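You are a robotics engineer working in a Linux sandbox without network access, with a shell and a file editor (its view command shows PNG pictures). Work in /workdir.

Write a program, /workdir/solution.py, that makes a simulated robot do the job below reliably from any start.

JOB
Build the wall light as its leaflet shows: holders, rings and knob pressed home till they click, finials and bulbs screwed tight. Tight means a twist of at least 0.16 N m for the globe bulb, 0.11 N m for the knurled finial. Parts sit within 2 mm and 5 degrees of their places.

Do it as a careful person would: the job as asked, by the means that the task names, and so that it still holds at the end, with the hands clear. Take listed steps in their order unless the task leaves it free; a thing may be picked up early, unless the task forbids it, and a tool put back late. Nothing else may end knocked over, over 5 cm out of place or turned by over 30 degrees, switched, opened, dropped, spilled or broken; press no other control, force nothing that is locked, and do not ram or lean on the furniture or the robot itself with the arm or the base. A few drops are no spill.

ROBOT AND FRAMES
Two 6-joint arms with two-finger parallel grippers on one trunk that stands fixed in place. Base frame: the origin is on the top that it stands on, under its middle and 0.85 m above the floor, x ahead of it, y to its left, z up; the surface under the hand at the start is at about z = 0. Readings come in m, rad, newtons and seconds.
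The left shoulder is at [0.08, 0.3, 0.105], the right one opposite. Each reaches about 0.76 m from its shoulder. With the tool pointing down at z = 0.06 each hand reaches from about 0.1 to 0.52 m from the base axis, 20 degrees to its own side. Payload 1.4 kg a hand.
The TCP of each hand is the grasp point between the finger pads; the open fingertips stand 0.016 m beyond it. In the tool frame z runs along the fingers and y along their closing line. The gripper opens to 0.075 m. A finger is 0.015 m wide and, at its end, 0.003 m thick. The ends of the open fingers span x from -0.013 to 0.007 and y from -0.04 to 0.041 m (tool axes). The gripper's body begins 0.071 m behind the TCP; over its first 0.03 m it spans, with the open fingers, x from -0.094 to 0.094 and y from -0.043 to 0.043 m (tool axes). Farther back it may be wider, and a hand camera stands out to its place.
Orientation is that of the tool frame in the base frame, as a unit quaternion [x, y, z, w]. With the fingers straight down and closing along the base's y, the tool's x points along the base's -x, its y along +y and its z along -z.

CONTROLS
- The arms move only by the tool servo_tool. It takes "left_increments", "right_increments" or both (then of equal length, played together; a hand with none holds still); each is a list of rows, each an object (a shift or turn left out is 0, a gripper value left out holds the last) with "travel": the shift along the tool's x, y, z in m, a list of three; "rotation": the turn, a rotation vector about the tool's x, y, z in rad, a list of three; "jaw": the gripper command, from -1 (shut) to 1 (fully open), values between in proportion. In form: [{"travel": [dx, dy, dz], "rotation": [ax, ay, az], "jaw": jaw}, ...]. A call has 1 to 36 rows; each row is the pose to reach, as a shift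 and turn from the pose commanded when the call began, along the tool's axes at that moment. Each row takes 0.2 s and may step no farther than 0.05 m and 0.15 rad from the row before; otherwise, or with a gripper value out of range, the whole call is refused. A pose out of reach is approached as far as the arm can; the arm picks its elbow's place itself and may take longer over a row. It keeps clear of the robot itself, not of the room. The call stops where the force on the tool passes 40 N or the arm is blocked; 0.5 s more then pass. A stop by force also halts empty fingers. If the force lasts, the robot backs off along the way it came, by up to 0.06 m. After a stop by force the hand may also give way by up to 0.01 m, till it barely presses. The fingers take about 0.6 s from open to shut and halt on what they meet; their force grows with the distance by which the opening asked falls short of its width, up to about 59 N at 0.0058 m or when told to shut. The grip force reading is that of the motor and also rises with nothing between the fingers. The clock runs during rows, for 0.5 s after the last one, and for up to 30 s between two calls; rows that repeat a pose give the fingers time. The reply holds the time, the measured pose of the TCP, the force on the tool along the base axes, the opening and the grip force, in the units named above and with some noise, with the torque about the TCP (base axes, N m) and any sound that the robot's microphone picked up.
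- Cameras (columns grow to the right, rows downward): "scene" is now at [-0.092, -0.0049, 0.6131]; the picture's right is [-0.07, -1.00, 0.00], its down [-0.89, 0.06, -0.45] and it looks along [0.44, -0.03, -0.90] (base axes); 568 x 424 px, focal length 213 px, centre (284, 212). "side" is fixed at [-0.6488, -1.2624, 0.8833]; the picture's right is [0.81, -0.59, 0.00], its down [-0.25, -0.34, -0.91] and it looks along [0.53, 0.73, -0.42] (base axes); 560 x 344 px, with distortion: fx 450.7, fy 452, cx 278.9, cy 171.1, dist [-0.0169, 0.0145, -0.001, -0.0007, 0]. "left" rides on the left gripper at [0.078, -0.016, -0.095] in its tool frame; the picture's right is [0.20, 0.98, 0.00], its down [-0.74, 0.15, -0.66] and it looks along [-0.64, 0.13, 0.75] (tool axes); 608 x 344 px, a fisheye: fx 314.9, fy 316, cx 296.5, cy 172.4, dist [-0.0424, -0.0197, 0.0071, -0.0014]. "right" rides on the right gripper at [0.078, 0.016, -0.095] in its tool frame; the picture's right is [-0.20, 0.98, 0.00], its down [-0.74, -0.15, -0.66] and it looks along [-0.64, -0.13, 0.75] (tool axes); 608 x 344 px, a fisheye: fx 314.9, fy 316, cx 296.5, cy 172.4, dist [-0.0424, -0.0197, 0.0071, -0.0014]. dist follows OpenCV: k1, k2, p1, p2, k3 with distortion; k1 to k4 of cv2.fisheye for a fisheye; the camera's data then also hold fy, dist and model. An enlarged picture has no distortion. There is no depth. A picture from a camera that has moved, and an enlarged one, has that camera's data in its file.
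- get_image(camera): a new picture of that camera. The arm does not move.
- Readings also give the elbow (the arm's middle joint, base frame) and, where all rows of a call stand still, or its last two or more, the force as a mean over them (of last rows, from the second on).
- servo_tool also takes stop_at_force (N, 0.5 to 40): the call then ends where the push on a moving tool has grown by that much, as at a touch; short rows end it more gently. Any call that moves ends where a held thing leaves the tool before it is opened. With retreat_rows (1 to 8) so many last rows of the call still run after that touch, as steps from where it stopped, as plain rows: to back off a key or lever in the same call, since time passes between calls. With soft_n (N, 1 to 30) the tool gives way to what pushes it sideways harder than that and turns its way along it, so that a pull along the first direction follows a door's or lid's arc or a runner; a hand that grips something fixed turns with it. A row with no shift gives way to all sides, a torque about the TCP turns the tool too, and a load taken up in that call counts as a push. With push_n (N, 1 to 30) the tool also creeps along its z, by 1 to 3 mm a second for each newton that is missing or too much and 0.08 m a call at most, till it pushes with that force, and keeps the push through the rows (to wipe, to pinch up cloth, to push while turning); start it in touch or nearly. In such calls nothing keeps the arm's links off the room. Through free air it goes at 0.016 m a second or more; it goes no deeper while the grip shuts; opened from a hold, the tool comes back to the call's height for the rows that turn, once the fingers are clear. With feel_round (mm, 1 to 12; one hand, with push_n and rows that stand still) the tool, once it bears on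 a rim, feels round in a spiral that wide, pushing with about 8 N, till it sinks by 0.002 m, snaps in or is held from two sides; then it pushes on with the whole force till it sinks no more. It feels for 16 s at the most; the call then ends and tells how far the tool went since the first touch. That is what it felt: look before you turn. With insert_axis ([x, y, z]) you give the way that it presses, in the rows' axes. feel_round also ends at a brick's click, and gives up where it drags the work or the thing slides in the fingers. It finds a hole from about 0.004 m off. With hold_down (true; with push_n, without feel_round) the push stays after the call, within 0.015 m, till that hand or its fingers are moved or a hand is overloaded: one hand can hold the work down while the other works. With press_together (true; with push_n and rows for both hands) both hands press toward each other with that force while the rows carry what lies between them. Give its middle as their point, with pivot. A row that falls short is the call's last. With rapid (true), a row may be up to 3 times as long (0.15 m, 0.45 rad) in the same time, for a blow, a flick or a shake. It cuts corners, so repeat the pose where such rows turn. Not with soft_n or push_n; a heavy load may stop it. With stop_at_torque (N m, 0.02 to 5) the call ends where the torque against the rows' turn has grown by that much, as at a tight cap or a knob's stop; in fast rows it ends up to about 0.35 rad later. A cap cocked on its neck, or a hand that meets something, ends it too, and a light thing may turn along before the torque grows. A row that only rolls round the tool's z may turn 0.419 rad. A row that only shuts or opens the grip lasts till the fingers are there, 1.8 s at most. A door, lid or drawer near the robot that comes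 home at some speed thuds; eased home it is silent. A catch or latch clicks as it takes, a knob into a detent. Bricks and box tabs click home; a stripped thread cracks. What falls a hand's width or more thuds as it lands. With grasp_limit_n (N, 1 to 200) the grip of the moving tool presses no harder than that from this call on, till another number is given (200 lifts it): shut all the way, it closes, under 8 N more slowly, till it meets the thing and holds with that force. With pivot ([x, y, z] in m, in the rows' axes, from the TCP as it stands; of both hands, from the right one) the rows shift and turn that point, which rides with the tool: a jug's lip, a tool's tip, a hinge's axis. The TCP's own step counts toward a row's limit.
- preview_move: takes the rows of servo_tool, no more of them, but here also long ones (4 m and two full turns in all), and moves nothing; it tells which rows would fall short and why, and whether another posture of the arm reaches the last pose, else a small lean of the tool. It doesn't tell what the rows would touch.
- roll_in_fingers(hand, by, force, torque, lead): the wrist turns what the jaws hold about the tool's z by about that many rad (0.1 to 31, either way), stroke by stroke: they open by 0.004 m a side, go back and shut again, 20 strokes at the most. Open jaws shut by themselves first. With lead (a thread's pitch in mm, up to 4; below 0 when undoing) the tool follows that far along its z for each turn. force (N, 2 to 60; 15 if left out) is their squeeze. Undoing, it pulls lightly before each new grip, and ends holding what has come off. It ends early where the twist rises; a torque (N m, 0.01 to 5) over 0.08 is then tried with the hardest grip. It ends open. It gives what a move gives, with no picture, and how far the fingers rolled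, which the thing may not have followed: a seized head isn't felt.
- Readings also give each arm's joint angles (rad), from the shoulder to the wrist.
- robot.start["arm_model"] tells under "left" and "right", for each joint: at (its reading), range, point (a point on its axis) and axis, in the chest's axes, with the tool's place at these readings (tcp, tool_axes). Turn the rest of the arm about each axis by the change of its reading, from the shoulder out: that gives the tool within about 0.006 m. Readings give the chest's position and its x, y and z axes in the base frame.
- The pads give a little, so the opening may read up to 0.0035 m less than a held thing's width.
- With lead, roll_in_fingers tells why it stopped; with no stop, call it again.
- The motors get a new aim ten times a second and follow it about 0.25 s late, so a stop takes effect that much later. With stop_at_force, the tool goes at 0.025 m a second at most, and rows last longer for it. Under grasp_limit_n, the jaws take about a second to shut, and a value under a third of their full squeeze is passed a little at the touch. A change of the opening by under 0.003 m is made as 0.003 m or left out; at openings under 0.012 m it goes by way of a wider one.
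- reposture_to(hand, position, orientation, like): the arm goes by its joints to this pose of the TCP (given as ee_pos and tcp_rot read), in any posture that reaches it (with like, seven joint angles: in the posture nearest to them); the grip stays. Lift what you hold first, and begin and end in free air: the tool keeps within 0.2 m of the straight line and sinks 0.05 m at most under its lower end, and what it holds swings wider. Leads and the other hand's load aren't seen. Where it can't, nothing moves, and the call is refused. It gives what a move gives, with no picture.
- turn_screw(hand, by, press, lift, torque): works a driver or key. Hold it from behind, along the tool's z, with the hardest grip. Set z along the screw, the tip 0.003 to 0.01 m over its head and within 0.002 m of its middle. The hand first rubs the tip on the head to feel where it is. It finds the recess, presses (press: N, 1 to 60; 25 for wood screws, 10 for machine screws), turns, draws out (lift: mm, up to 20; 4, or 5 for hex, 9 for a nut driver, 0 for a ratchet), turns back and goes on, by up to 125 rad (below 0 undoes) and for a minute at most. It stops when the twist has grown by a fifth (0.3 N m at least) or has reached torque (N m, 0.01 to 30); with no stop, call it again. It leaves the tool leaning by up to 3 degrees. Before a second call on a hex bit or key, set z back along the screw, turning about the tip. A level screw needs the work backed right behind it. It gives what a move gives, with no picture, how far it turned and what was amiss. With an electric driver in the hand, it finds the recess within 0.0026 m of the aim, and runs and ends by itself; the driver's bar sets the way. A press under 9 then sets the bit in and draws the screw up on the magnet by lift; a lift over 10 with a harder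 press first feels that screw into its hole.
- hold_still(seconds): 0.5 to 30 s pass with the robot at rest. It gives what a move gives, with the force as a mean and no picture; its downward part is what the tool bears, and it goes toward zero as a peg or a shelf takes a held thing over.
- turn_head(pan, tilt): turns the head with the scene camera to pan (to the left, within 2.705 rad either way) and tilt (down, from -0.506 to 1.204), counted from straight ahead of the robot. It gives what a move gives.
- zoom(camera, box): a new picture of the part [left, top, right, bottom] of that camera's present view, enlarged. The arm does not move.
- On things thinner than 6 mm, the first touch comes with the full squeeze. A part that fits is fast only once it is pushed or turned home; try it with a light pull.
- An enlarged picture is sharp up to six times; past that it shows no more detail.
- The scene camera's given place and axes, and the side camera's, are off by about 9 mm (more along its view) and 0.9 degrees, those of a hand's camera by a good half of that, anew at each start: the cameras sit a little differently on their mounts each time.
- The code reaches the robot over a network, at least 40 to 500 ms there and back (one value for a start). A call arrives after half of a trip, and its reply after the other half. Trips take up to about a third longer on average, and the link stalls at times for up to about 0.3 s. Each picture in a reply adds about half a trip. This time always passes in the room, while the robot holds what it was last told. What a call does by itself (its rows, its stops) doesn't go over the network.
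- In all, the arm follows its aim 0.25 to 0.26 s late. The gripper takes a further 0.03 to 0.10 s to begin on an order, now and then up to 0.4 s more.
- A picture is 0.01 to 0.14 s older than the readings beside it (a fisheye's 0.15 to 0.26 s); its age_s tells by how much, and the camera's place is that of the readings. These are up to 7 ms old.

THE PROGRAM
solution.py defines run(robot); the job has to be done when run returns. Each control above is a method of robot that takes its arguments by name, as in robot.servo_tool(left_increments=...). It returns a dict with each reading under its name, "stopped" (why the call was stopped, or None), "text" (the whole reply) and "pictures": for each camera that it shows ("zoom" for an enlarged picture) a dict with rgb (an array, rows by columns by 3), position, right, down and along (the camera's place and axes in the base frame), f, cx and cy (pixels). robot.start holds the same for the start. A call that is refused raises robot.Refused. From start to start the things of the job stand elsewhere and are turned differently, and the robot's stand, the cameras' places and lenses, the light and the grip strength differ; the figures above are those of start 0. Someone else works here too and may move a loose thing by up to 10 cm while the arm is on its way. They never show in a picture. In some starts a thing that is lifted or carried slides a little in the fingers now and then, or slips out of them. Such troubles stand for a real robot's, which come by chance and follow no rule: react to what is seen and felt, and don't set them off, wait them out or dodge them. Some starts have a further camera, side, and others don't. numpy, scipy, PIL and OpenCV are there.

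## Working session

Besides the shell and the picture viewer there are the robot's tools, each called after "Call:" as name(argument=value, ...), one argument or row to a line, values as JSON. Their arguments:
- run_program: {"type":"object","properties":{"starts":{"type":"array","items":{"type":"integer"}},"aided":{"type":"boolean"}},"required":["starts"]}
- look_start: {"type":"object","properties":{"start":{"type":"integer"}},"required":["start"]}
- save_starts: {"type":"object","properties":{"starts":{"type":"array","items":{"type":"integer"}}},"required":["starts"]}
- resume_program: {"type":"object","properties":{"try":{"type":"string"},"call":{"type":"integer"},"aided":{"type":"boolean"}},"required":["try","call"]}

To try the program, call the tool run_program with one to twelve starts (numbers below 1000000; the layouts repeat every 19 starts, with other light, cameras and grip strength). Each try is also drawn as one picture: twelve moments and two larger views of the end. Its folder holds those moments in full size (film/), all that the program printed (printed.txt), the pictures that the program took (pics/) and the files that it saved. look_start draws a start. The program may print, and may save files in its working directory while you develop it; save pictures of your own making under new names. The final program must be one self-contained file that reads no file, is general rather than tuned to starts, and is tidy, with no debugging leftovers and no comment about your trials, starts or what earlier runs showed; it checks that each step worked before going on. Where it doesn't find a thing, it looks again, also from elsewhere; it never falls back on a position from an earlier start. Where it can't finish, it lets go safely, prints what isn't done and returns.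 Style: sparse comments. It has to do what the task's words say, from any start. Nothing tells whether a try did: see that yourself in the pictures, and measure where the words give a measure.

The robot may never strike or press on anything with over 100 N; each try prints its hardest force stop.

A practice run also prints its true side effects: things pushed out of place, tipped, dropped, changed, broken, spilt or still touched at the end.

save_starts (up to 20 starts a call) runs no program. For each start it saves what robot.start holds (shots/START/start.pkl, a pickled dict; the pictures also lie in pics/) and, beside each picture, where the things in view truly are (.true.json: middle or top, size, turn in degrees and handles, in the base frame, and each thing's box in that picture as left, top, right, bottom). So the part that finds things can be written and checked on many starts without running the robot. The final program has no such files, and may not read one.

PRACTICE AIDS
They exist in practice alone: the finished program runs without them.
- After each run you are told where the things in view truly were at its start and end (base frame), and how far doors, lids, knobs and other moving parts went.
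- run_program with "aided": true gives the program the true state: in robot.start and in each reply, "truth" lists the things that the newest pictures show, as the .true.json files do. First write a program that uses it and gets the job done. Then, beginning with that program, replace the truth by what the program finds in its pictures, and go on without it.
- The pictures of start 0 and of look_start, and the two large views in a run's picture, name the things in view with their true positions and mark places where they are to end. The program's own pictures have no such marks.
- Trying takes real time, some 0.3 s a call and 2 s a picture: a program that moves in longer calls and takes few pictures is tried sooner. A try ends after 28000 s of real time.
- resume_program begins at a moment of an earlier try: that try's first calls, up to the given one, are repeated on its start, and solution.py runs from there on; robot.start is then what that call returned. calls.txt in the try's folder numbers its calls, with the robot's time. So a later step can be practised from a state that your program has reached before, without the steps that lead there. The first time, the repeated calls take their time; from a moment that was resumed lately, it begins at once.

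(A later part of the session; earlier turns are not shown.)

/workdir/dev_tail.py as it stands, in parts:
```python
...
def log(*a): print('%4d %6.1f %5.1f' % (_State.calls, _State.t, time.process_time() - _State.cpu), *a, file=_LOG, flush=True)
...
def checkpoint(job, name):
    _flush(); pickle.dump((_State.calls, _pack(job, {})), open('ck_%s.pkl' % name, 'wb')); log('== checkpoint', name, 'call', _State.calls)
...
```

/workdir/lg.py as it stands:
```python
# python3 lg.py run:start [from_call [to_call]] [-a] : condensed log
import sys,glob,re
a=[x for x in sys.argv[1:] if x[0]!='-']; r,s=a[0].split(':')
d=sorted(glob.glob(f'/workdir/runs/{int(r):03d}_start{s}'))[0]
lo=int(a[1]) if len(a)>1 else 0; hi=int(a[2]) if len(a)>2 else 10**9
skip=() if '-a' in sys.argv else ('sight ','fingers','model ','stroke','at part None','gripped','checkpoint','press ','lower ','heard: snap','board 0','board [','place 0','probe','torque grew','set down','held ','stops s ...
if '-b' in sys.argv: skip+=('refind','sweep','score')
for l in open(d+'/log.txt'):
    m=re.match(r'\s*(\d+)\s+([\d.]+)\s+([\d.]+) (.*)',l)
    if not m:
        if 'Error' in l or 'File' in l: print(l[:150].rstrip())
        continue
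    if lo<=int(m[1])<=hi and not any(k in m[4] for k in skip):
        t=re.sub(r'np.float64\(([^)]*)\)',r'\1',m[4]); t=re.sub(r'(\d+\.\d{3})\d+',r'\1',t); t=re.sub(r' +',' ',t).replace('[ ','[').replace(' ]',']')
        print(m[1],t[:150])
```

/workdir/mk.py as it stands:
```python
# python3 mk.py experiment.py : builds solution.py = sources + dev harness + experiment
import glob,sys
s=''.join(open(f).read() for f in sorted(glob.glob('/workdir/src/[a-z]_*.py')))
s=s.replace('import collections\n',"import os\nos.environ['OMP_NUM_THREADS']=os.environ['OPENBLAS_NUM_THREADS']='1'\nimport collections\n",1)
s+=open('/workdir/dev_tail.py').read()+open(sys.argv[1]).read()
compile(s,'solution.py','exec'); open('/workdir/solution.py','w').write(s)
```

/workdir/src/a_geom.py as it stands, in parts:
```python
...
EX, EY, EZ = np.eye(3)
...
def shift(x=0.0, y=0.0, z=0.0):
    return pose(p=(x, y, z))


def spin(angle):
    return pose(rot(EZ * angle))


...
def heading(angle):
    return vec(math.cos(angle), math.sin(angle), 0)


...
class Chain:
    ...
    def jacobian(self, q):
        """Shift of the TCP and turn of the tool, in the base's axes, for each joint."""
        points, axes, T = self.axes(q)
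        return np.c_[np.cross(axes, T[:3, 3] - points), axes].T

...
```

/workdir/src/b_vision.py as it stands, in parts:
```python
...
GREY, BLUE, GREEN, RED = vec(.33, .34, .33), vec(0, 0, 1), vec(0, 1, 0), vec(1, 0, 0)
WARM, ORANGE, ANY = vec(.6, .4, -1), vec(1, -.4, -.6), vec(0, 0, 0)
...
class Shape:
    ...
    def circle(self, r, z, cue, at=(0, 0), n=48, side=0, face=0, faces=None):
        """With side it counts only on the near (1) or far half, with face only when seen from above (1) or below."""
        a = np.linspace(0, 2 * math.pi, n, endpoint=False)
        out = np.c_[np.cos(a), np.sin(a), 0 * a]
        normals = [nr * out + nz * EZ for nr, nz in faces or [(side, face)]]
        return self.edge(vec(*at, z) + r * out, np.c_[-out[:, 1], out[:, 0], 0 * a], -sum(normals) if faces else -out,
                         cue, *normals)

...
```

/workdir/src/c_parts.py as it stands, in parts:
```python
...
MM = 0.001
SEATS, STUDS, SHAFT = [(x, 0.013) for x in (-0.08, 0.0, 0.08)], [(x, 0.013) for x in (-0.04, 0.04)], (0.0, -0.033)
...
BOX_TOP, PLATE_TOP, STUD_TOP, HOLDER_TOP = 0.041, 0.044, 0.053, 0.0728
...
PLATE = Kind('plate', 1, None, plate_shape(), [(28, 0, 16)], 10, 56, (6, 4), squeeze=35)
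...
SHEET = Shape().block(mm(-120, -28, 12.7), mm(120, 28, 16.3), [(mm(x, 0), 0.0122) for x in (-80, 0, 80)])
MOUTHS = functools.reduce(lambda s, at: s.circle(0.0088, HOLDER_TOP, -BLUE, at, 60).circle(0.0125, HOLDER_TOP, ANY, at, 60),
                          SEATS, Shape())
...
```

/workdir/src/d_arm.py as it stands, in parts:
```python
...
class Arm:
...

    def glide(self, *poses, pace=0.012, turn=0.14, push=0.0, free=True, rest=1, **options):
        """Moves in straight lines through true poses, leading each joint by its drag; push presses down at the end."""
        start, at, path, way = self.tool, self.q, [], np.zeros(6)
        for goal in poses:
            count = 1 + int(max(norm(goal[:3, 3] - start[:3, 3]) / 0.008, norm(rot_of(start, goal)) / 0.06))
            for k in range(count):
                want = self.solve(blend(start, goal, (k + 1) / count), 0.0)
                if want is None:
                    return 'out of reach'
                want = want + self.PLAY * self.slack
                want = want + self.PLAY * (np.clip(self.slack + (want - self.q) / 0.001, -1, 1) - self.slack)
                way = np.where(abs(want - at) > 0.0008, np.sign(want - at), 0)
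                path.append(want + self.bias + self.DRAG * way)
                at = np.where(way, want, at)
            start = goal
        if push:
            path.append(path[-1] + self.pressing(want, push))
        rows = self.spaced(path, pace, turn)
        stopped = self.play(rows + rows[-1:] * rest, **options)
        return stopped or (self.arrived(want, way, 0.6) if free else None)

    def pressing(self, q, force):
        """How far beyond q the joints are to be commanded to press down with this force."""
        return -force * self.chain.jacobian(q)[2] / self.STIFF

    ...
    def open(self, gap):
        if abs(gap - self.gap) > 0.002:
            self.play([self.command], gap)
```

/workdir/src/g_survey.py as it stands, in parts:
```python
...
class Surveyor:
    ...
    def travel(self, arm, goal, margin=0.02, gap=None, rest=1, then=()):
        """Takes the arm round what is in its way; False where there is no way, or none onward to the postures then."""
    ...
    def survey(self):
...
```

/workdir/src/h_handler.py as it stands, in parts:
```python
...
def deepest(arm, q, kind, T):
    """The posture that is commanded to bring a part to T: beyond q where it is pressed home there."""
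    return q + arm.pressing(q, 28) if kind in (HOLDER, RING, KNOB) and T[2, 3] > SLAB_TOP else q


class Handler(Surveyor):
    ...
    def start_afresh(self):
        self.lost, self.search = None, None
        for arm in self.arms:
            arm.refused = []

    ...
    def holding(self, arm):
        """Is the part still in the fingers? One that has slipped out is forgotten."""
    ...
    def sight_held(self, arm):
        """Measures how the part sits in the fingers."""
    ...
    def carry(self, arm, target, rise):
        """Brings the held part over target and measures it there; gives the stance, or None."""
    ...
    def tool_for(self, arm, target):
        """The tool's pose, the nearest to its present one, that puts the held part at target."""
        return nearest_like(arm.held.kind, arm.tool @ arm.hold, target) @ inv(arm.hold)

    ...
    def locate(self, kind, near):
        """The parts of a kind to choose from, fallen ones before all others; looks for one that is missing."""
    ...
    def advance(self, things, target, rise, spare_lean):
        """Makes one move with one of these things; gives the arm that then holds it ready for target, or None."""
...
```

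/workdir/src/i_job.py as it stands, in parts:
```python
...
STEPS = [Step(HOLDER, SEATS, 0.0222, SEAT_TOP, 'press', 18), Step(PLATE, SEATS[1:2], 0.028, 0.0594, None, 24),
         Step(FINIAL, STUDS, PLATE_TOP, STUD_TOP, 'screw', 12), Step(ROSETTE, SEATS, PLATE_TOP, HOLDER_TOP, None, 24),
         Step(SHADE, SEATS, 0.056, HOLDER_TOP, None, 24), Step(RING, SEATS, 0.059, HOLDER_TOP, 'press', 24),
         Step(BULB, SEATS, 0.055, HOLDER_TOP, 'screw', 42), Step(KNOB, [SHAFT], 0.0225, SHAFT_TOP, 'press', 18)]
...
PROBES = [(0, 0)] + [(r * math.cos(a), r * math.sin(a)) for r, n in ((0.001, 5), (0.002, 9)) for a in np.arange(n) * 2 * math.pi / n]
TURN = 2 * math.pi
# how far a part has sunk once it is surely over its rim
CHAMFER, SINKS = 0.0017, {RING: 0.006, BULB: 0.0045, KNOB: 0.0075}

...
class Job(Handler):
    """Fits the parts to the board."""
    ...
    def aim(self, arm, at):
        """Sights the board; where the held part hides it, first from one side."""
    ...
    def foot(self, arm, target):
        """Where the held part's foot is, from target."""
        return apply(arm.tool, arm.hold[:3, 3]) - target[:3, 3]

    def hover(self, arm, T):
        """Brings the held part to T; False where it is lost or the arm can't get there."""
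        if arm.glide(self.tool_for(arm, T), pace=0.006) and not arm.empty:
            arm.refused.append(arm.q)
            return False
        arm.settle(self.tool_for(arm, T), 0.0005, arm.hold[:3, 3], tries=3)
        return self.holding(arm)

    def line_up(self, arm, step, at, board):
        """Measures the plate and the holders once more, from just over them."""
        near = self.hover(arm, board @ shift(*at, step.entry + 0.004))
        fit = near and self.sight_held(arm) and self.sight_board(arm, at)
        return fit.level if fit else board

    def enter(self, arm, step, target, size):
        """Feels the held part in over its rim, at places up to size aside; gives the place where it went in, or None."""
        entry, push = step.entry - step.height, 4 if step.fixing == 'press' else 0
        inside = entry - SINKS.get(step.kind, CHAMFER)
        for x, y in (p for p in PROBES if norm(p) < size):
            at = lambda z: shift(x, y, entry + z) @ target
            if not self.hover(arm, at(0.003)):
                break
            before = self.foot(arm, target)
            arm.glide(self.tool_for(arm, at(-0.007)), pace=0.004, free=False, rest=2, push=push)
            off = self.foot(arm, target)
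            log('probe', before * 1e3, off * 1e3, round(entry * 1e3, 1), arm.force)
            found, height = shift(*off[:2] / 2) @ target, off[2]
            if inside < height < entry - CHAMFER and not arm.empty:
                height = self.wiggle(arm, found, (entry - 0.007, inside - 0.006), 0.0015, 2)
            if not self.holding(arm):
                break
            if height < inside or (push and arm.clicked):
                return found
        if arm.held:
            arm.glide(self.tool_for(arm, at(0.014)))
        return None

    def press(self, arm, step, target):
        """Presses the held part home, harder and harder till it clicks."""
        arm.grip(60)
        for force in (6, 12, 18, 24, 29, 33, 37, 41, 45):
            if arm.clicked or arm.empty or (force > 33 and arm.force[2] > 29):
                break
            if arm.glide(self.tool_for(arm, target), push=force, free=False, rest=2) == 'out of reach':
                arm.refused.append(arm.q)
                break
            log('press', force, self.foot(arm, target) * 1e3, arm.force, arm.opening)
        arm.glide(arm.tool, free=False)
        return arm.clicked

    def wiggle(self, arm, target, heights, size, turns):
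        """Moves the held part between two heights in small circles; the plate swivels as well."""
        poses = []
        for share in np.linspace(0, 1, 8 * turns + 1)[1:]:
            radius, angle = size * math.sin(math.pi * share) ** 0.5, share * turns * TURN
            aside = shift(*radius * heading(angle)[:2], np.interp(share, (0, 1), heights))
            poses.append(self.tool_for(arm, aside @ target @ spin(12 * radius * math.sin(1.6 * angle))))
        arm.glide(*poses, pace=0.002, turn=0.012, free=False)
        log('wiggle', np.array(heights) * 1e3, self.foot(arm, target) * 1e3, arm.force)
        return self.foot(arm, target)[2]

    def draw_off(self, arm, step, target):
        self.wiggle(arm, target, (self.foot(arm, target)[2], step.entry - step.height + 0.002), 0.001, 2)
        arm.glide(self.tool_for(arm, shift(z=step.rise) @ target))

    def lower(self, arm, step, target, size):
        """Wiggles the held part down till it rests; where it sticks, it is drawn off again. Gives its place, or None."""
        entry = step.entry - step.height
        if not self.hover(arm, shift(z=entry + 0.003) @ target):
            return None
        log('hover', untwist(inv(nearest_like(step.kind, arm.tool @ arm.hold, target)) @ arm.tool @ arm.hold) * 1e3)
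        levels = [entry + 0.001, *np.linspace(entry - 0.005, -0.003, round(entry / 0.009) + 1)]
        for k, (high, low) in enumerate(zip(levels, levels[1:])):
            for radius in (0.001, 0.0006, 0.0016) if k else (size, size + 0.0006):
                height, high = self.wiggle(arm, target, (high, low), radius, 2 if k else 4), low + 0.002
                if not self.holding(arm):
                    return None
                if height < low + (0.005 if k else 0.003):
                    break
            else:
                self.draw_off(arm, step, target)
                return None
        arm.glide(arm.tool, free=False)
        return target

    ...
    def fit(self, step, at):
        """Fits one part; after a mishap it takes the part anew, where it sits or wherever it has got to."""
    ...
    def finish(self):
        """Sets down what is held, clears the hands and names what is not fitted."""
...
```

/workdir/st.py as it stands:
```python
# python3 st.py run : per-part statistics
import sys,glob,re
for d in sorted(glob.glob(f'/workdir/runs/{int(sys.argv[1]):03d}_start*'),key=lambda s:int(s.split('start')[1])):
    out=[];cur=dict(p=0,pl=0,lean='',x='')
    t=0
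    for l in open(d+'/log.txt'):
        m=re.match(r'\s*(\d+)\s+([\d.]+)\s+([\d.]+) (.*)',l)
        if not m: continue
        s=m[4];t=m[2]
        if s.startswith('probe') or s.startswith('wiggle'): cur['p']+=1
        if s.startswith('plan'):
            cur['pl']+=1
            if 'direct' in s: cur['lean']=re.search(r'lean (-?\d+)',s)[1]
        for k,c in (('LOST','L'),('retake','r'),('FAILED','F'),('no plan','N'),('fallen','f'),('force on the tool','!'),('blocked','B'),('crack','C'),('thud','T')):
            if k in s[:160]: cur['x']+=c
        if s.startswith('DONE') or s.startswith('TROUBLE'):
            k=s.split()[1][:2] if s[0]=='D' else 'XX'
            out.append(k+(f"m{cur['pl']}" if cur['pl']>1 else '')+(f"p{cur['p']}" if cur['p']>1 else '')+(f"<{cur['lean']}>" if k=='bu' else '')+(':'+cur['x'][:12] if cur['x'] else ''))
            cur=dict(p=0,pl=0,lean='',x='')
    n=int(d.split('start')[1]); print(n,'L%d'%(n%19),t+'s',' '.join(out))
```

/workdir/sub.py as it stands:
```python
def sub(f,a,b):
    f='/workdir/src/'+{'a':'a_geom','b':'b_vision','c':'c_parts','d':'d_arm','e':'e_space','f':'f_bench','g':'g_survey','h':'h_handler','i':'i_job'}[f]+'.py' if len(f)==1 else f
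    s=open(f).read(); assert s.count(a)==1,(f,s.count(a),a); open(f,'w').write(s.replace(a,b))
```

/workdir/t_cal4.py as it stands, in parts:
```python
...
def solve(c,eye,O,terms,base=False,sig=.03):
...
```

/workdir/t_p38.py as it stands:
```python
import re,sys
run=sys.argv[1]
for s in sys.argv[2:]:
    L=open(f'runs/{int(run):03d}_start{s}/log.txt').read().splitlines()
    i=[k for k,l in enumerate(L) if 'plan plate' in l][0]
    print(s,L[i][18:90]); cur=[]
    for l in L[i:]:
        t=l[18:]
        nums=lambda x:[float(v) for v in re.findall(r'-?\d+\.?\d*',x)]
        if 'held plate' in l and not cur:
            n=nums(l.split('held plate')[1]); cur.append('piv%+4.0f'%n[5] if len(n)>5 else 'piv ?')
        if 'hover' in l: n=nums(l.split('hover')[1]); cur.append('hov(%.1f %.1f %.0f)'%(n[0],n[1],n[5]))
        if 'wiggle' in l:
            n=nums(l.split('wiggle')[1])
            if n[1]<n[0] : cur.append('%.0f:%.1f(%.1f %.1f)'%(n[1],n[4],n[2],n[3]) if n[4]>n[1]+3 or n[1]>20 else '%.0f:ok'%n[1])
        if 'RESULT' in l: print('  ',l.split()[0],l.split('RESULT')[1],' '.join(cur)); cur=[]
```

```bash
cd /workdir && cat > tmp/e.py <<'E'
exec(open('sub.py').read())
sub('d','''turn=0.14, push=0.0, free=True, rest=1, **options):
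        """Moves in straight lines through true poses, leading each joint by its drag; push presses down at the end."""''',
'''turn=0.14, forces=(), free=True, rest=1, **options):
        """Moves in straight lines through true poses, leading each joint by its drag; at each it may press with a force."""''')
sub('d','for goal in poses:','for goal, force in itertools.zip_longest(poses, forces):')
sub('d','''            start = goal
        if push:
            path.append(path[-1] + self.pressing(want, push))
''','''            if force is not None:
                path.append(path[-1] + self.pressing(want, force))
            start = goal
''')
sub('d','''to press down with this force."""
        return -force * self.chain.jacobian(q)[2] / self.STIFF''','''to press with this force."""
        return force @ self.chain.jacobian(q)[:3] / self.STIFF''')
sub('h','arm.pressing(q, 28)','arm.pressing(q, -28 * EZ)')
sub('i','rest=2, push=push)','rest=2, forces=[-push * EZ])')
sub('i','push=force, free=False','forces=[-force * EZ], free=False')
sub('i','''        poses = []
        for share in np.linspace(0, 1, 8 * turns + 1)[1:]:
            radius, angle = size * math.sin(math.pi * share) ** 0.5, share * turns * TURN''','''        poses, first = [], self.rng.uniform(0, 5 * TURN)
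        for share in np.linspace(0, 1, 8 * turns + 1)[1:]:
            radius, angle = size * math.sin(math.pi * share) ** 0.5, first + share * turns * TURN''')
sub('i','''    def draw_off(self''','''    def rattle(self, arm, target, heights, force):
        """Moves the plate down the holders, pushing it to all sides in turn, so that its skirt finds the box."""
        poses, first = [self.tool_for(arm, shift(z=z) @ target) for z in np.linspace(*heights, 19)], self.rng.uniform(0, TURN)
        arm.glide(*poses, forces=[force * heading(first + 2.4 * k) for k in range(18)], pace=0.005, free=False)
        log('wiggle', np.array(heights) * 1e3, self.foot(arm, target) * 1e3, arm.force)
        return self.foot(arm, target)[2]

    def draw_off(self''')
sub('i','''        levels = [entry + 0.001, *np.linspace(entry - 0.005, -0.003, round(entry / 0.009) + 1)]
        for k, (high, low) in enumerate(zip(levels, levels[1:])):
            for radius in (0.001, 0.0006, 0.0016) if k else (size, size + 0.0006):
                height, high = self.wiggle(arm, target, (high, low), radius, 2 if k else 4), low + 0.002
                if not self.holding(arm):
                    return None
                if height < low + (0.005 if k else 0.003):
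                    break
''','''        steps = [BOX_TOP - step.height + 0.003] if plate else np.linspace(entry - 0.005, -0.003, round(entry / 0.009) + 1)[1:-1]
        levels = [entry + 0.001, entry - 0.005, *steps, -0.003]
        for k, (high, low) in enumerate(zip(levels, levels[1:])):
            for factor in (1, 1.5, 0.7, 1.2):
                if plate and low < 0:
                    height = self.rattle(arm, target, (high, low), RATTLE * factor)
                else:
                    height = self.wiggle(arm, target, (high, low), (0.001 if k else size) * factor, 2 if k else 4)
                if not self.holding(arm):
                    return None
                if height < low + (0.0065 if k else 0.003):
                    break
                high = height + 0.0015
''')
sub('i','''        entry = step.entry - step.height
        if not self.hover(arm, shift(z=entry + 0.003)''','''        entry, plate = step.entry - step.height, step.kind is PLATE
        if not self.hover(arm, shift(z=entry + 0.003)''')
sub('i','TURN = 2 * math.pi\n','TURN = 2 * math.pi\nRATTLE = 3\n')
sub('c','''s.circle(0.0088, HOLDER_TOP, -BLUE, at, 60).circle(0.0125, HOLDER_TOP, ANY, at, 60),''','''s.circle(0.0088, 0.0719, -BLUE, at, 60).circle(0.0125, 0.0719, ANY, at, 60),''')
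E
python3 tmp/e.py
cat > ex/p3.py <<'E'
def develop(robot):
    global RATTLE
    job = Job(robot); job.survey(); checkpoint(job, 'survey')
    for k, at in enumerate(SEATS):
        job.fit(STEPS[0], at); checkpoint(job, 'holder%d' % k)
    step, at = STEPS[1], SEATS[1]
    place = shift(*at, step.height); job.start_afresh(); arm = None
    while not arm: arm = job.advance(job.locate(PLATE, job.bench.board[:3, 3]), job.bench.board @ place, step.rise, step.lean)
    out = []
    for n, RATTLE in enumerate([3, 2, 4] * 3):
        if not job.carry(arm, job.bench.board @ place, step.rise): break
        board = job.line_up(arm, step, at, job.aim(arm, at))
        ok = job.lower(arm, step, board @ place, 0.7 * MM) is not None
        log('RESULT', RATTLE, ok); out.append(int(ok))
        if not arm.held: break
        if ok:
            job.sight_held(arm)
            job.draw_off(arm, step, board @ place)
        q = arm.solve(shift(*job.rng.normal(size=2) * 0.03, 0.03) @ arm.tool @ spin(job.rng.choice((-0.4, 0.4))))
        if q is not None: job.travel(arm, q)
    print(out, job.finish())
E
python3 mk.py ex/p3.py; grep -n "push" src/*.py; python3 -c "import solution"; python3 st.py 37 | cut -c1-250
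```

```text
src/i_job.py:79:        entry, push = step.entry - step.height, 4 if step.fixing == 'press' else 0
src/i_job.py:86:            arm.glide(self.tool_for(arm, at(-0.007)), pace=0.004, free=False, rest=2, forces=[-push * EZ])
src/i_job.py:94:            if height < inside or (push and arm.clicked):
src/i_job.py:125:        """Moves the plate down the holders, pushing it to all sides in turn, so that its skirt finds the box."""
58 L1 2665.3s hom3 hom4 hom3 plp4 fi fim2 rop4 rop4 rop4 shp3 shp3 shp3 ri ri ri bum2<30> bum5<30> bum2<30> knm2
59 L2 743.4s hom2 hom4:L hom3
60 L3 2323.7s hom2 hom4 hom3 plp4 fim2 fim3 rop4 rop4 rop4 shp3 shp3 shp3 ri ri ri bu<12> bum3<30> bum2<36>:Fr kn
61 L4 2292.1s hom4 hom3 hom2 plp10 fim2p4 fim3 rop4 rop4 rop4 shp3 shp3 shp3 ri rim2 ri bu<42> bum2<36> bum2<30> kn
62 L5 3510.9s hom3:! hom4 hom18 plp4 fi fim2 rop4 rop4 rop4 shp3 shp3 shm4p3 ri ri ri bu<12> bu<24> bu<24> XXm13p2:FfBBFrffffNN
63 L6 2681.0s hom6 hom5 hom7 plp8 fi fim4 rop4 rom2p4:L rop6 shp3 shp3 shp5 ri ri ri bum2<30> bum3<30> bum2<30> kn
64 L7 2516.2s hom2 hom2 hom3 plp4 fim3p2 fim3 rop4 rop4 rop4 shp3 shp3 shp3 ri ri ri bu<12> bum3<30> bum2<30> kn
65 L8 726.4s hom3 hom4 hom3
66 L9 956.0s hom2 hom5 hom2 XXm10p13
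67 L10 2186.7s hom2 hom2 hom2 plp4 fim3:Lf fim4p2 rom2p4 rop4 rop4 shp3 shp3 shp3 ri ri ri bum2<12> bum2<36> bum2<30> knm2
68 L11 2456.6s ho hom3 hom3 plp4 fim2 fim2 rop4 rom2p4:L rop4 shp3 shp3 shp3 rim3 ri ri bu<18> bum3p2<42>:TFf XX:NN
69 L12 2438.3s hom2 hom2 hom3 plp6 fi fi rop4 rop4 rop4 shp3 shp3 shm3p3 ri ri ri bum2p20<54>:BFFr bum3<30> bum2<36> kn
```

Call:
run_program(
  starts=[56,61,65,55],
)

```text
start 56: the program ran to its end; ended at 1279 s after 529 calls; force stops 0; side effects: none; picture: runs/039_start56/film.png
truly, at the start (base frame, m): light backboard middle [0.286, 0.313, 0.027], turned -156.0 degrees; rosette middle [0.305, 0.505, 0.011], turned -90.0 degrees; amber shade middle [0.243, 0.1, 0.012], turned -92.0 degrees; rosette middle [0.305, 0.583, 0.011], turned -90.0 degrees; amber shade middle [0.24, 0.012, 0.012], turned -92.0 degrees; rosette middle [0.305, 0.661, 0.011], turned -90.0 degrees; amber shade middle [0.237, -0.076, 0.012], turned -92.0 degrees; cover plate middle [0.408, 0.59, 0.013], turned -90.0 degrees; lamp holder middle [0.166, 0.593, 0.013], turned -95.0 degrees; shade ring middle [0.32, 0.122, 0.013], turned -80.0 degrees; globe bulb middle [0.401, 0.095, 0.042], turned -92.0 degrees; lamp holder middle [0.069, 0.669, 0.013], turned 110.0 degrees; shade ring middle [0.336, 0.039, 0.013], turned 116.0 degrees; globe bulb middle [0.398, 0.011, 0.042], turned -92.0 degrees; lamp holder middle [0.099, 0.53, 0.013], turned 52.0 degrees; shade ring middle [0.306, -0.046, 0.013], turned -156.0 degrees
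truly, at the end (base frame, m): light backboard middle [0.286, 0.312, 0.027], turned -156.0 degrees; rosette middle [0.305, 0.505, 0.011], turned -90.0 degrees; amber shade middle [0.243, 0.1, 0.012], turned -92.0 degrees; rosette middle [0.305, 0.583, 0.011], turned -90.0 degrees; amber shade middle [0.24, 0.012, 0.012], turned -92.0 degrees; rosette middle [0.305, 0.661, 0.011], turned -90.0 degrees; amber shade middle [0.237, -0.076, 0.012], turned -92.0 degrees; cover plate middle [0.408, 0.591, 0.013], turned -90.0 degrees; lamp holder middle [0.291, 0.3, 0.048], turned 87.0 degrees; shade ring middle [0.32, 0.122, 0.013], turned -80.0 degrees; globe bulb middle [0.401, 0.095, 0.042], turned -92.0 degrees; lamp holder middle [0.365, 0.333, 0.048], turned 114.0 degrees; shade ring middle [0.336, 0.039, 0.013], turned 116.0 degrees; globe bulb middle [0.398, 0.011, 0.042], turned -92.0 degrees; lamp holder middle [0.218, 0.268, 0.048], turned 74.0 degrees; shade ring middle [0.306, -0.046, 0.013], turned -156.0 degrees
[1, 1, 1, 1, 1, 1, 1, 1, 1] ['1 x plate', '2 x finial', '3 x rosette', '3 x shade', '3 x ring', '3 x bulb', '1 x knob']

start 61: the program ran to its end; ended at 1205 s after 446 calls; force stops 0; side effects: none; picture: runs/039_start61/film.png
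truly, at the start (base frame, m): light backboard middle [0.294, 0.285, 0.027], turned 158.0 degrees; rosette middle [0.305, 0.505, 0.011], turned -90.0 degrees; amber shade middle [0.238, 0.076, 0.012], turned -90.0 degrees; rosette middle [0.305, 0.583, 0.011], turned -90.0 degrees; amber shade middle [0.238, -0.012, 0.012], turned -90.0 degrees; rosette middle [0.305, 0.661, 0.011], turned -90.0 degrees; amber shade middle [0.238, -0.1, 0.012], turned -90.0 degrees; cover plate middle [0.408, 0.59, 0.013], turned -90.0 degrees; lamp holder middle [0.114, 0.481, 0.013], turned -175.0 degrees; shade ring middle [0.318, 0.076, 0.013], turned -90.0 degrees; globe bulb middle [0.365, 0.111, 0.024], turned -166.0 degrees; lamp holder middle [0.18, 0.448, 0.013], turned -75.0 degrees; shade ring middle [0.324, 0.01, 0.013], turned -96.0 degrees; globe bulb middle [0.354, 0.049, 0.024], turned 160.0 degrees; lamp holder middle [0.095, 0.599, 0.013], turned -38.0 degrees; shade ring middle [0.309, -0.093, 0.013], turned -135.0 degrees
truly, at the end (base frame, m): light backboard middle [0.294, 0.285, 0.027], turned 158.0 degrees; rosette middle [0.305, 0.505, 0.011], turned -90.0 degrees; amber shade middle [0.238, 0.076, 0.012], turned -90.0 degrees; rosette middle [0.305, 0.583, 0.011], turned -90.0 degrees; amber shade middle [0.238, -0.012, 0.012], turned -90.0 degrees; rosette middle [0.305, 0.661, 0.011], turned -90.0 degrees; amber shade middle [0.238, -0.1, 0.012], turned -90.0 degrees; cover plate middle [0.408, 0.591, 0.013], turned -90.0 degrees; lamp holder middle [0.29, 0.273, 0.048], turned -155.0 degrees; shade ring middle [0.318, 0.076, 0.013], turned -90.0 degrees; globe bulb middle [0.365, 0.111, 0.024], turned -166.0 degrees; lamp holder middle [0.215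, 0.303, 0.048], turned -119.0 degrees; shade ring middle [0.324, 0.01, 0.013], turned -96.0 degrees; globe bulb middle [0.354, 0.049, 0.024], turned 160.0 degrees; lamp holder middle [0.364, 0.243, 0.048], turned 172.0 degrees; shade ring middle [0.309, -0.093, 0.013], turned -135.0 degrees
[1, 0, 1, 1, 1, 1, 1, 1, 1] ['1 x plate', '2 x finial', '3 x rosette', '3 x shade', '3 x ring', '3 x bulb', '1 x knob']

start 65: the program ran to its end; ended at 1295 s after 461 calls; force stops 0; side effects: none; picture: runs/039_start65/film.png
truly, at the start (base frame, m): light backboard middle [0.266, 0.301, 0.027], turned 123.0 degrees; rosette middle [0.305, 0.505, 0.011], turned -90.0 degrees; amber shade middle [0.238, 0.076, 0.012], turned -90.0 degrees; rosette middle [0.305, 0.583, 0.011], turned -90.0 degrees; amber shade middle [0.238, -0.012, 0.012], turned -90.0 degrees; rosette middle [0.272, 0.66, 0.011], turned 154.0 degrees; amber shade middle [0.238, -0.1, 0.012], turned -90.0 degrees; cover plate middle [0.408, 0.59, 0.013], turned -90.0 degrees; lamp holder middle [0.088, 0.456, 0.013], turned 165.0 degrees; shade ring middle [0.318, 0.076, 0.013], turned -90.0 degrees; globe bulb middle [0.396, 0.076, 0.042], turned -90.0 degrees; lamp holder middle [0.225, 0.542, 0.018], turned -171.0 degrees; shade ring middle [0.329, -0.032, 0.013], turned -6.0 degrees; globe bulb middle [0.396, -0.008, 0.042], turned -90.0 degrees; lamp holder middle [0.059, 0.606, 0.013], turned 114.0 degrees; shade ring middle [0.318, -0.084, 0.013], turned -90.0 degrees
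truly, at the end (base frame, m): light backboard middle [0.266, 0.301, 0.027], turned 123.0 degrees; rosette middle [0.305, 0.505, 0.011], turned -90.0 degrees; amber shade middle [0.238, 0.076, 0.012], turned -90.0 degrees; rosette middle [0.305, 0.583, 0.011], turned -90.0 degrees; amber shade middle [0.238, -0.012, 0.012], turned -90.0 degrees; rosette middle [0.272, 0.66, 0.011], turned 154.0 degrees; amber shade middle [0.238, -0.1, 0.012], turned -90.0 degrees; cover plate middle [0.408, 0.589, 0.013], turned -90.0 degrees; lamp holder middle [0.255, 0.294, 0.048], turned 104.0 degrees; shade ring middle [0.318, 0.076, 0.013], turned -90.0 degrees; globe bulb middle [0.396, 0.076, 0.042], turned -90.0 degrees; lamp holder middle [0.212, 0.362, 0.048], turned 105.0 degrees; shade ring middle [0.329, -0.032, 0.013], turned -6.0 degrees; globe bulb middle [0.396, -0.008, 0.042], turned -90.0 degrees; lamp holder middle [0.299, 0.227, 0.048], turned 92.0 degrees; shade ring middle [0.318, -0.084, 0.013], turned -90.0 degrees
[0, 0, 0, 0, 0, 0, 0, 0, 1] ['1 x plate', '2 x finial', '3 x rosette', '3 x shade', '3 x ring', '3 x bulb', '1 x knob']

start 55: the program ran to its end; ended at 1405 s after 507 calls; force stops 0; side effects: none; picture: runs/039_start55/film.png
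truly, at the start (base frame, m): light backboard middle [0.308, 0.086, 0.027], turned -60.0 degrees; rosette middle [0.326, 0.29, 0.011], turned 142.0 degrees; amber shade middle [0.238, -0.124, 0.012], turned -90.0 degrees; rosette middle [0.24, 0.431, 0.011], turned 117.0 degrees; amber shade middle [0.238, -0.212, 0.012], turned -90.0 degrees; rosette middle [0.332, 0.443, 0.011], turned -4.0 degrees; amber shade middle [0.238, -0.3, 0.012], turned -90.0 degrees; cover plate middle [0.408, 0.39, 0.013], turned -90.0 degrees; lamp holder middle [0.082, 0.436, 0.012], turned 152.0 degrees; shade ring middle [0.326, -0.133, 0.013], turned 71.0 degrees; globe bulb middle [0.396, -0.124, 0.042], turned -90.0 degrees; lamp holder middle [0.138, 0.283, 0.012], turned -18.0 degrees; shade ring middle [0.301, -0.19, 0.013], turned 167.0 degrees; globe bulb middle [0.437, -0.221, 0.024], turned 3.0 degrees; lamp holder middle [0.078, 0.516, 0.013], turned 8.0 degrees; shade ring middle [0.312, -0.309, 0.013], turned 23.0 degrees
truly, at the end (base frame, m): light backboard middle [0.308, 0.086, 0.027], turned -60.0 degrees; rosette middle [0.326, 0.29, 0.011], turned 142.0 degrees; amber shade middle [0.238, -0.124, 0.012], turned -90.0 degrees; rosette middle [0.24, 0.431, 0.011], turned 117.0 degrees; amber shade middle [0.238, -0.212, 0.012], turned -90.0 degrees; rosette middle [0.332, 0.443, 0.011], turned -4.0 degrees; amber shade middle [0.238, -0.3, 0.012], turned -90.0 degrees; cover plate middle [0.407, 0.39, 0.013], turned -90.0 degrees; lamp holder middle [0.319, 0.092, 0.048], turned 3.0 degrees; shade ring middle [0.326, -0.133, 0.013], turned 71.0 degrees; globe bulb middle [0.396, -0.124, 0.042], turned -90.0 degrees; lamp holder middle [0.359, 0.023,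 0.048], turned -103.0 degrees; shade ring middle [0.301, -0.19, 0.013], turned 167.0 degrees; globe bulb middle [0.437, -0.221, 0.024], turned 3.0 degrees; lamp holder middle [0.279, 0.162, 0.048], turned 143.0 degrees; shade ring middle [0.312, -0.309, 0.013], turned 23.0 degrees
[1, 1, 1, 1, 1, 1, 1, 1, 1] ['1 x plate', '2 x finial', '3 x rosette', '3 x shade', '3 x ring', '3 x bulb', '1 x knob']
```

```bash
cd /workdir; python3 t_p38.py 39 65 56 61 55 | sed 's/16:ok//' | cut -c1-200
```

```text
65 plan plate left direct cost 0.88 [410.48 577.8   13.79] lean 6 0.51 0.06
   280  3 False piv  -8 hov(-0.5 -0.1 -0) 26:32.9(1.4 -0.3) 26:32.7(0.4 -0.5) 26:32.8(0.3 -0.0) 26:32.8(-0.4 0.4)
   303  2 False piv  -2 hov(-0.2 -0.1 0) 26:32.4(0.9 -0.3) 26:32.4(-0.2 -1.0) 26:32.3(-0.3 -0.7) 26:32.2(-0.5 -0.2)
   322  4 False piv  -1 hov(-0.2 -0.1 -5) 26:32.6(1.0 1.0) 26:32.3(-0.9 0.6) 26:32.3(-0.8 -0.3) 26:32.4(-0.6 0.0)
   346  3 False piv  -0 hov(0.1 -0.1 -2) 26:32.5(1.2 -0.0) 26:32.1(-0.1 -1.0) 26:32.3(-0.0 -0.1) 26:32.2(-0.1 -0.4)
   365  2 False piv  -0 hov(-0.1 -0.5 -1) 26:32.4(0.8 0.5) 26:32.2(0.6 -0.1) 26:32.4(0.6 -0.2) 26:32.4(0.7 0.5)
   384  4 False piv  -1 hov(0.3 0.1 4) 26:32.5(-0.1 -0.5) 26:32.4(-0.1 -0.4) 26:32.4(-0.1 -0.5) 26:32.4(-0.1 -0.3)
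   405  3 False piv  +0 hov(0.2 -0.4 5) 26:32.6(0.6 -0.2) 26:32.3(0.6 -0.1) 26:32.3(0.7 0.1) 26:32.4(0.6 -0.0)
   424  2 False piv  +0 hov(0.1 -0.2 -2) 26:32.4(0.8 -0.7) 26:32.3(0.1 0.1) 26:32.3(0.2 0.0) 26:32.3(0.1 0.0)
   448  4 True piv  -1 hov(-0.3 0.0 2) 26:32.3(0.5 0.3) 26:29.3(-1.1 0.0)  -3:0.5(0.4 0.1)
56 plan plate left direct cost 0.67 [409.36 595.84  14.31] lean 6 0.36 0.06
   334  3 True piv  -9 hov(-0.3 0.1 -2) 26:26.8(0.8 0.2)  -3:1.1(0.6 0.6)
   355  2 True piv  -2 hov(-0.2 0.3 -0) 26:27.2(1.2 0.1)  -3:0.6(0.8 1.0)
   381  4 True piv  +3 hov(1.2 0.2 3) 26:27.7(1.1 0.3)  -3:0.9(1.0 0.2)
   406  3 True piv  +2 hov(-0.6 0.0 -0) 26:25.1(-0.7 -0.4)  -3:0.3(-0.2 0.6)
   430  2 True piv  -3 hov(-0.3 0.3 -1) 26:27.3(0.9 0.4)  -3:1.0(-0.7 0.7)
   453  4 True piv  -3 hov(-0.2 0.2 -0) 26:27.3(0.8 0.1)  -3:0.6(-0.0 1.0)
   476  3 True piv  +7 hov(-0.1 0.2 -0) 26:26.1(0.5 -0.1)  -3:1.0(-0.1 0.3)
   496  2 True piv  +3 hov(-0.2 0.1 1) 26:26.8(0.4 -0.8)  -3:1.6(0.6 0.9)
   517  4 True piv  +3 hov(-0.1 -0.4 -0) 26:26.7(-0.7 0.2)  -3:1.0(-0.1 0.7)
61 plan plate left direct cost 0.94 [401.03 606.35  14.64] lean 0 0.61 0.07
   254  3 True piv  -2 hov(0.5 0.0 -1) 26:27.5(-0.4 -0.8)  -3:12.6(-0.4 -0.2) -3:0.5(-0.9 -0.1)
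   286  2 False piv  +5 hov(0.4 -0.3 3) 26:25.9(0.5 -0.4)  -3:12.0(0.2 0.4) -3:12.6(-0.6 0.6) -3:12.9(0.9 -0.1) -3:12.8(1.1 -0.4)
   306  4 True piv +20 hov(-0.5 -0.3 -0) 26:27.7(1.5 0.2)  -3:0.5(1.1 -0.0)
   329  3 True piv  +6 hov(0.1 0.3 1) 26:27.3(0.2 -0.3)  -3:0.4(0.5 0.6)
   352  2 True piv  +1 hov(-0.0 0.1 1) 26:26.3(0.0 -0.5)  -3:0.5(-0.1 -0.2)
   373  4 True piv  +4 hov(0.3 -0.1 3) 26:25.8(0.8 -0.6)  -3:0.6(-0.1 0.6)
   394  3 True piv  +1 hov(-0.4 -0.2 -3) 26:27.4(0.7 0.2)  -3:0.3(-0.2 0.7)
   415  2 True piv  +2 hov(0.3 0.1 -2) 26:27.9(0.8 -0.1)  -3:0.6(-0.8 0.9)
   435  4 True piv  -3 hov(-0.1 -0.2 -5) 26:24.8(-0.1 0.1)  -3:0.0(1.4 0.5)
55 plan plate left direct cost 1.08 [403.63 390.46  14.4 ] lean 0 0.74 0.07
   306  3 True piv  -7 hov(-0.3 -0.3 -1) 26:25.2(0.2 -0.8)  -3:0.7(1.0 -0.3)
   329  2 True piv  -4 hov(0.5 0.1 -0) 26:26.5(0.1 0.1)  -3:0.7(0.6 0.4)
   352  4 True piv  +0 hov(-0.1 -0.2 0) 26:26.3(0.4 -0.3)  -3:0.6(0.8 0.3)
   375  3 True piv  +6 hov(-0.1 -0.4 -0) 26:27.1(-0.3 -0.0)  -3:1.3(0.6 0.1)
   398  2 True piv  -6 hov(0.1 0.0 -1) 26:26.8(-1.1 -0.5)  -3:1.1(0.6 -0.8)
   424  4 True piv  +1 hov(-0.1 0.1 -1) 26:29.5(0.4 -0.6) 26:29.0(-0.2 -0.2) 16:19.7(-0.1 0.2) -3:1.1(1.3 -0.8)
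   447  3 True piv  +8 hov(0.3 -0.2 -1) 26:28.4(-0.1 0.2)  -3:0.6(0.5 0.2)
   472  2 True piv  +9 hov(-0.1 -0.1 0) 26:29.7(1.1 -1.1) 26:27.0(-0.8 0.8)  -3:1.6(1.0 -0.7)
   494  4 True piv  +4 hov(0.1 0.4 0) 26:26.1(-0.6 0.2) 16:19.4(0.6 -1.0) -3:1.2(1.3 -0.8)
```

```bash
cd /workdir && python3 lg.py 39:65 80 282 -a | grep -v "sight \|fingers\|model" | cut -c1-150 | tail -75
```

```text
142 release 0.037 0.037
143 plan holder left cost 2.25 [99.86 579.06 12.5] lean -48 0.41 0.041 0.60 0.041 [100. 578.82 25.3] 0.001
145 refind holder [0.9, 0.9] [-0.36 -1.07 0.84] [-0.13 -0.99 -0.04] True
148 refind holder [0.96] [0.66 1.09 0.77] [-0.13 -0.99 -0.] True
151 at part None [-1.04 -0.86 -0.86] [0.5 0.3 2.9]
154 gripped 0.023 27.5 [-0.08 0.38 0.35]
157 held holder 0.67 [-0.04 0.1 1.27 -1.08 -7.33 -1.19] 0.70 [0.42 0.12 3.32 0.43 126.86 0.49]
160 set down [0.45 -0.81 -0.75] [0. -0.1 1.7]
161 release 0.037 0.036
162 plan holder left direct cost 0.02 [100.54 577.82 25.3] lean 0 0.01 0.041 0.00 0.041 [255.66 283.65 47.5] 0.001
164 refind holder [0.89] [1.39 -0.74 -0.19] [0. -0. 1.] True
168 at part None [-0.1 -0.56 1.31] [-0.4 0.9 1.6]
169 gripped 0.023 27.9 [-0.46 -0.72 0.]
172 held holder 0.78 [-0.91 -0.02 -1.48 4.38 -10.46 -0.03] 0.90 [-2.86 0.37 0.53 7.7 22.2 -0.02]
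173 board 0.86 708 [-0.39 -0.78 -0.45 -3.42 0.25 -1.24]
178 probe [0.01 -0.36 12.93] [-0.05 0.17 4.52] 9.8 [1.8 0.5 6.9]
180 press 6 [0.16 -0.06 3.13] [0.8 1.7 9.9] 0.023
181 press 12 [0.09 0.3 1.93] [-1. -0.3 15.] 0.023
182  * servo_tool None ['heard: snap']
182 press 18 [0.25 0.32 -1.98] [0.7 0.6 18.9] 0.023
184 release 0.037 0.036
186 board 0.81 622 [0.21 0.24 -0.02 -2.1 0.12 -0.55]
186 place 0.84 113 [0.27 1.06 0.24 -15.18 15.91 -0.]
186 DONE holder (0.0, 0.013) True
186 == checkpoint holder1 call 186
186 plan holder left cost 3.82 [226.45 531.88 19.51] lean 84 0.08 0.041 0.20 0.041 [240. 538.82 17.5] 0.001
188 refind holder [1.0, 1.0] [-0.71 1.04 -0.97] [0.99 0.16 -0.02] True
190 refind holder [0.98] [-0.04 -1.14 -0.07] [0.99 0.16 0.] False
194 at part None [0.53 -0.22 -0.12] [-0.5 0.1 1.5]
195 gripped 0.024 28.1 [0.97 -0.5 -0.78]
198 held holder 0.79 [-0.3 -0.23 -0.66 0.65 -21.3 -6.46] 0.79 [-0.23 -0.25 -0.87 0.58 -29.19 -5.77]
201 set down [0.2 2.52 1.71] [1.5 0.5 4.4]
202 release 0.037 0.037
203 plan holder left cost 2.40 [240.24 541.41 17.5] lean -48 0.53 0.041 0.60 0.041 [100. 578.82 25.3] 0.001
205 refind holder [1.0, 1.0] [0.07 -1.08 0.84] [-1. 0.05 -0.01] True
207 refind holder [0.97] [-0.62 1.14 -0.62] [-1. 0.04 0.] True
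210 at part None [0. -0.43 -0.72] [-0.6 0.7 1.6]
211 gripped 0.024 28.2 [-0.02 -0.36 -1.81]
214 held holder 0.60 [-2.04 -0.02 0.26 0.13 -7.07 0.15] 0.81 [-2.65 0.26 4.49 -0.12 149.27 -0.15]
216 held holder 0.76 [0.37 -0. 0.36 -0.44 43.43 -0.34] 0.83 [0.55 -0.06 0.24 1.71 49.7 1.42]
218 set down [-0.46 0.27 -1.74] [-1.1 0.6 1.2]
219 release 0.037 0.037
220 plan holder left direct cost 0.02 [99.52 578.94 25.3] lean 0 0.01 0.041 0.01 0.041 [213.12 351.23 47.5] 0.001
222 refind holder [0.94] [-8.76 2.3 -0.28] [0. -0. 1.] True
222 plan holder left direct cost 0.02 [90.77 581.24 25.02] lean 0 0.01 0.041 0.01 0.041 [213.12 351.23 47.5] 0.001
224 refind holder [0.95] [-0.51 0.15 0.21] [0. -0. 1.] True
228 at part None [-0.15 0.91 0.37] [0.3 0.8 1.7]
229 gripped 0.024 27.9 [-0.48 -0.46 -2.]
233 held holder 0.77 [-2.17 -0.02 -2.31 2.37 -6.88 -0.02] 0.82 [-4.09 0.37 -0.37 5.19 25.74 -0.02]
236 held holder 0.75 [0.06 -0.03 -0.03 -0. -1.71 -0.] 0.82 [-1.95 0.4 2. 3.28 32.73 0.01]
237 board 0.81 520 [0.09 0. -0.1 -2.42 0.92 -1.52]
242 probe [-0.65 -0.74 12.42] [1.68 1.02 5.27] 9.8 [0.5 -1.3 7.1]
244 press 6 [0.95 0.37 3.91] [0.2 0. 9.8] 0.023
245  * servo_tool None ['heard: snap']
245 press 12 [1.03 0.44 0.07] [-0.3 0.1 10.9] 0.023
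247 release 0.037 0.036
249 board 0.79 484 [0.51 0.29 -0.07 -1.19 0.06 1.27]
249 place 0.8 114 [-0.01 -0.09 2.05 5.03 -9.85 -0.]
249 DONE holder (0.08, 0.013) True
249 == checkpoint holder2 call 249
249 plan plate left direct cost 0.88 [410.48 577.8 13.79] lean 6 0.51 0.062 0.27 0.066 [255.22 283.97 36.] 0.001
251 refind plate [0.9] [-0.75 0.51 -1.8] [-0. 0. 1.] True
254 at part None [-0.83 -0.7 -1.29] [-2.5 -1.8 0.3]
256 gripped 0.055 32.9 [0.37 0.51 1.7]
259 held plate 0.92 [-0.73 0.12 0.36 -2.76 -7.72 4.58] 0.93 [-0.75 0.13 0.4 -3.14 -8.08 4.62]
260 board 0.75 128 [-1.74 -2.08 -0.1 0.58 -0.71 -6.63]
265 held plate 0.92 [-0.05 0.06 -0.04 1.13 0.29 0.37] 0.92 [-0.05 0.06 -0.05 1.14 0.31 0.35]
266 board 0.66 138 [0.51 0.15 -0.32 0.2 0.55 -5.43]
270 hover [-0.54 -0.15 34.05 0.95 3.33 -0.36]
272 wiggle [32.4 26.4] [1.39 -0.34 32.85] [-1.2 -0.3 4.3]
274 wiggle [34.35 26.4] [0.43 -0.52 32.74] [0.1 -2.7 5.8]
276 wiggle [34.24 26.4] [0.34 -0. 32.84] [0.4 -0.5 4.6]
278 wiggle [34.34 26.4] [-0.44 0.41 32.82] [-1.1 1.2 4.2]
279 wiggle [32.82 33.4] [0.29 -0.39 33.83] [1.3 -0.9 -1.5]
280 RESULT 3 False
```

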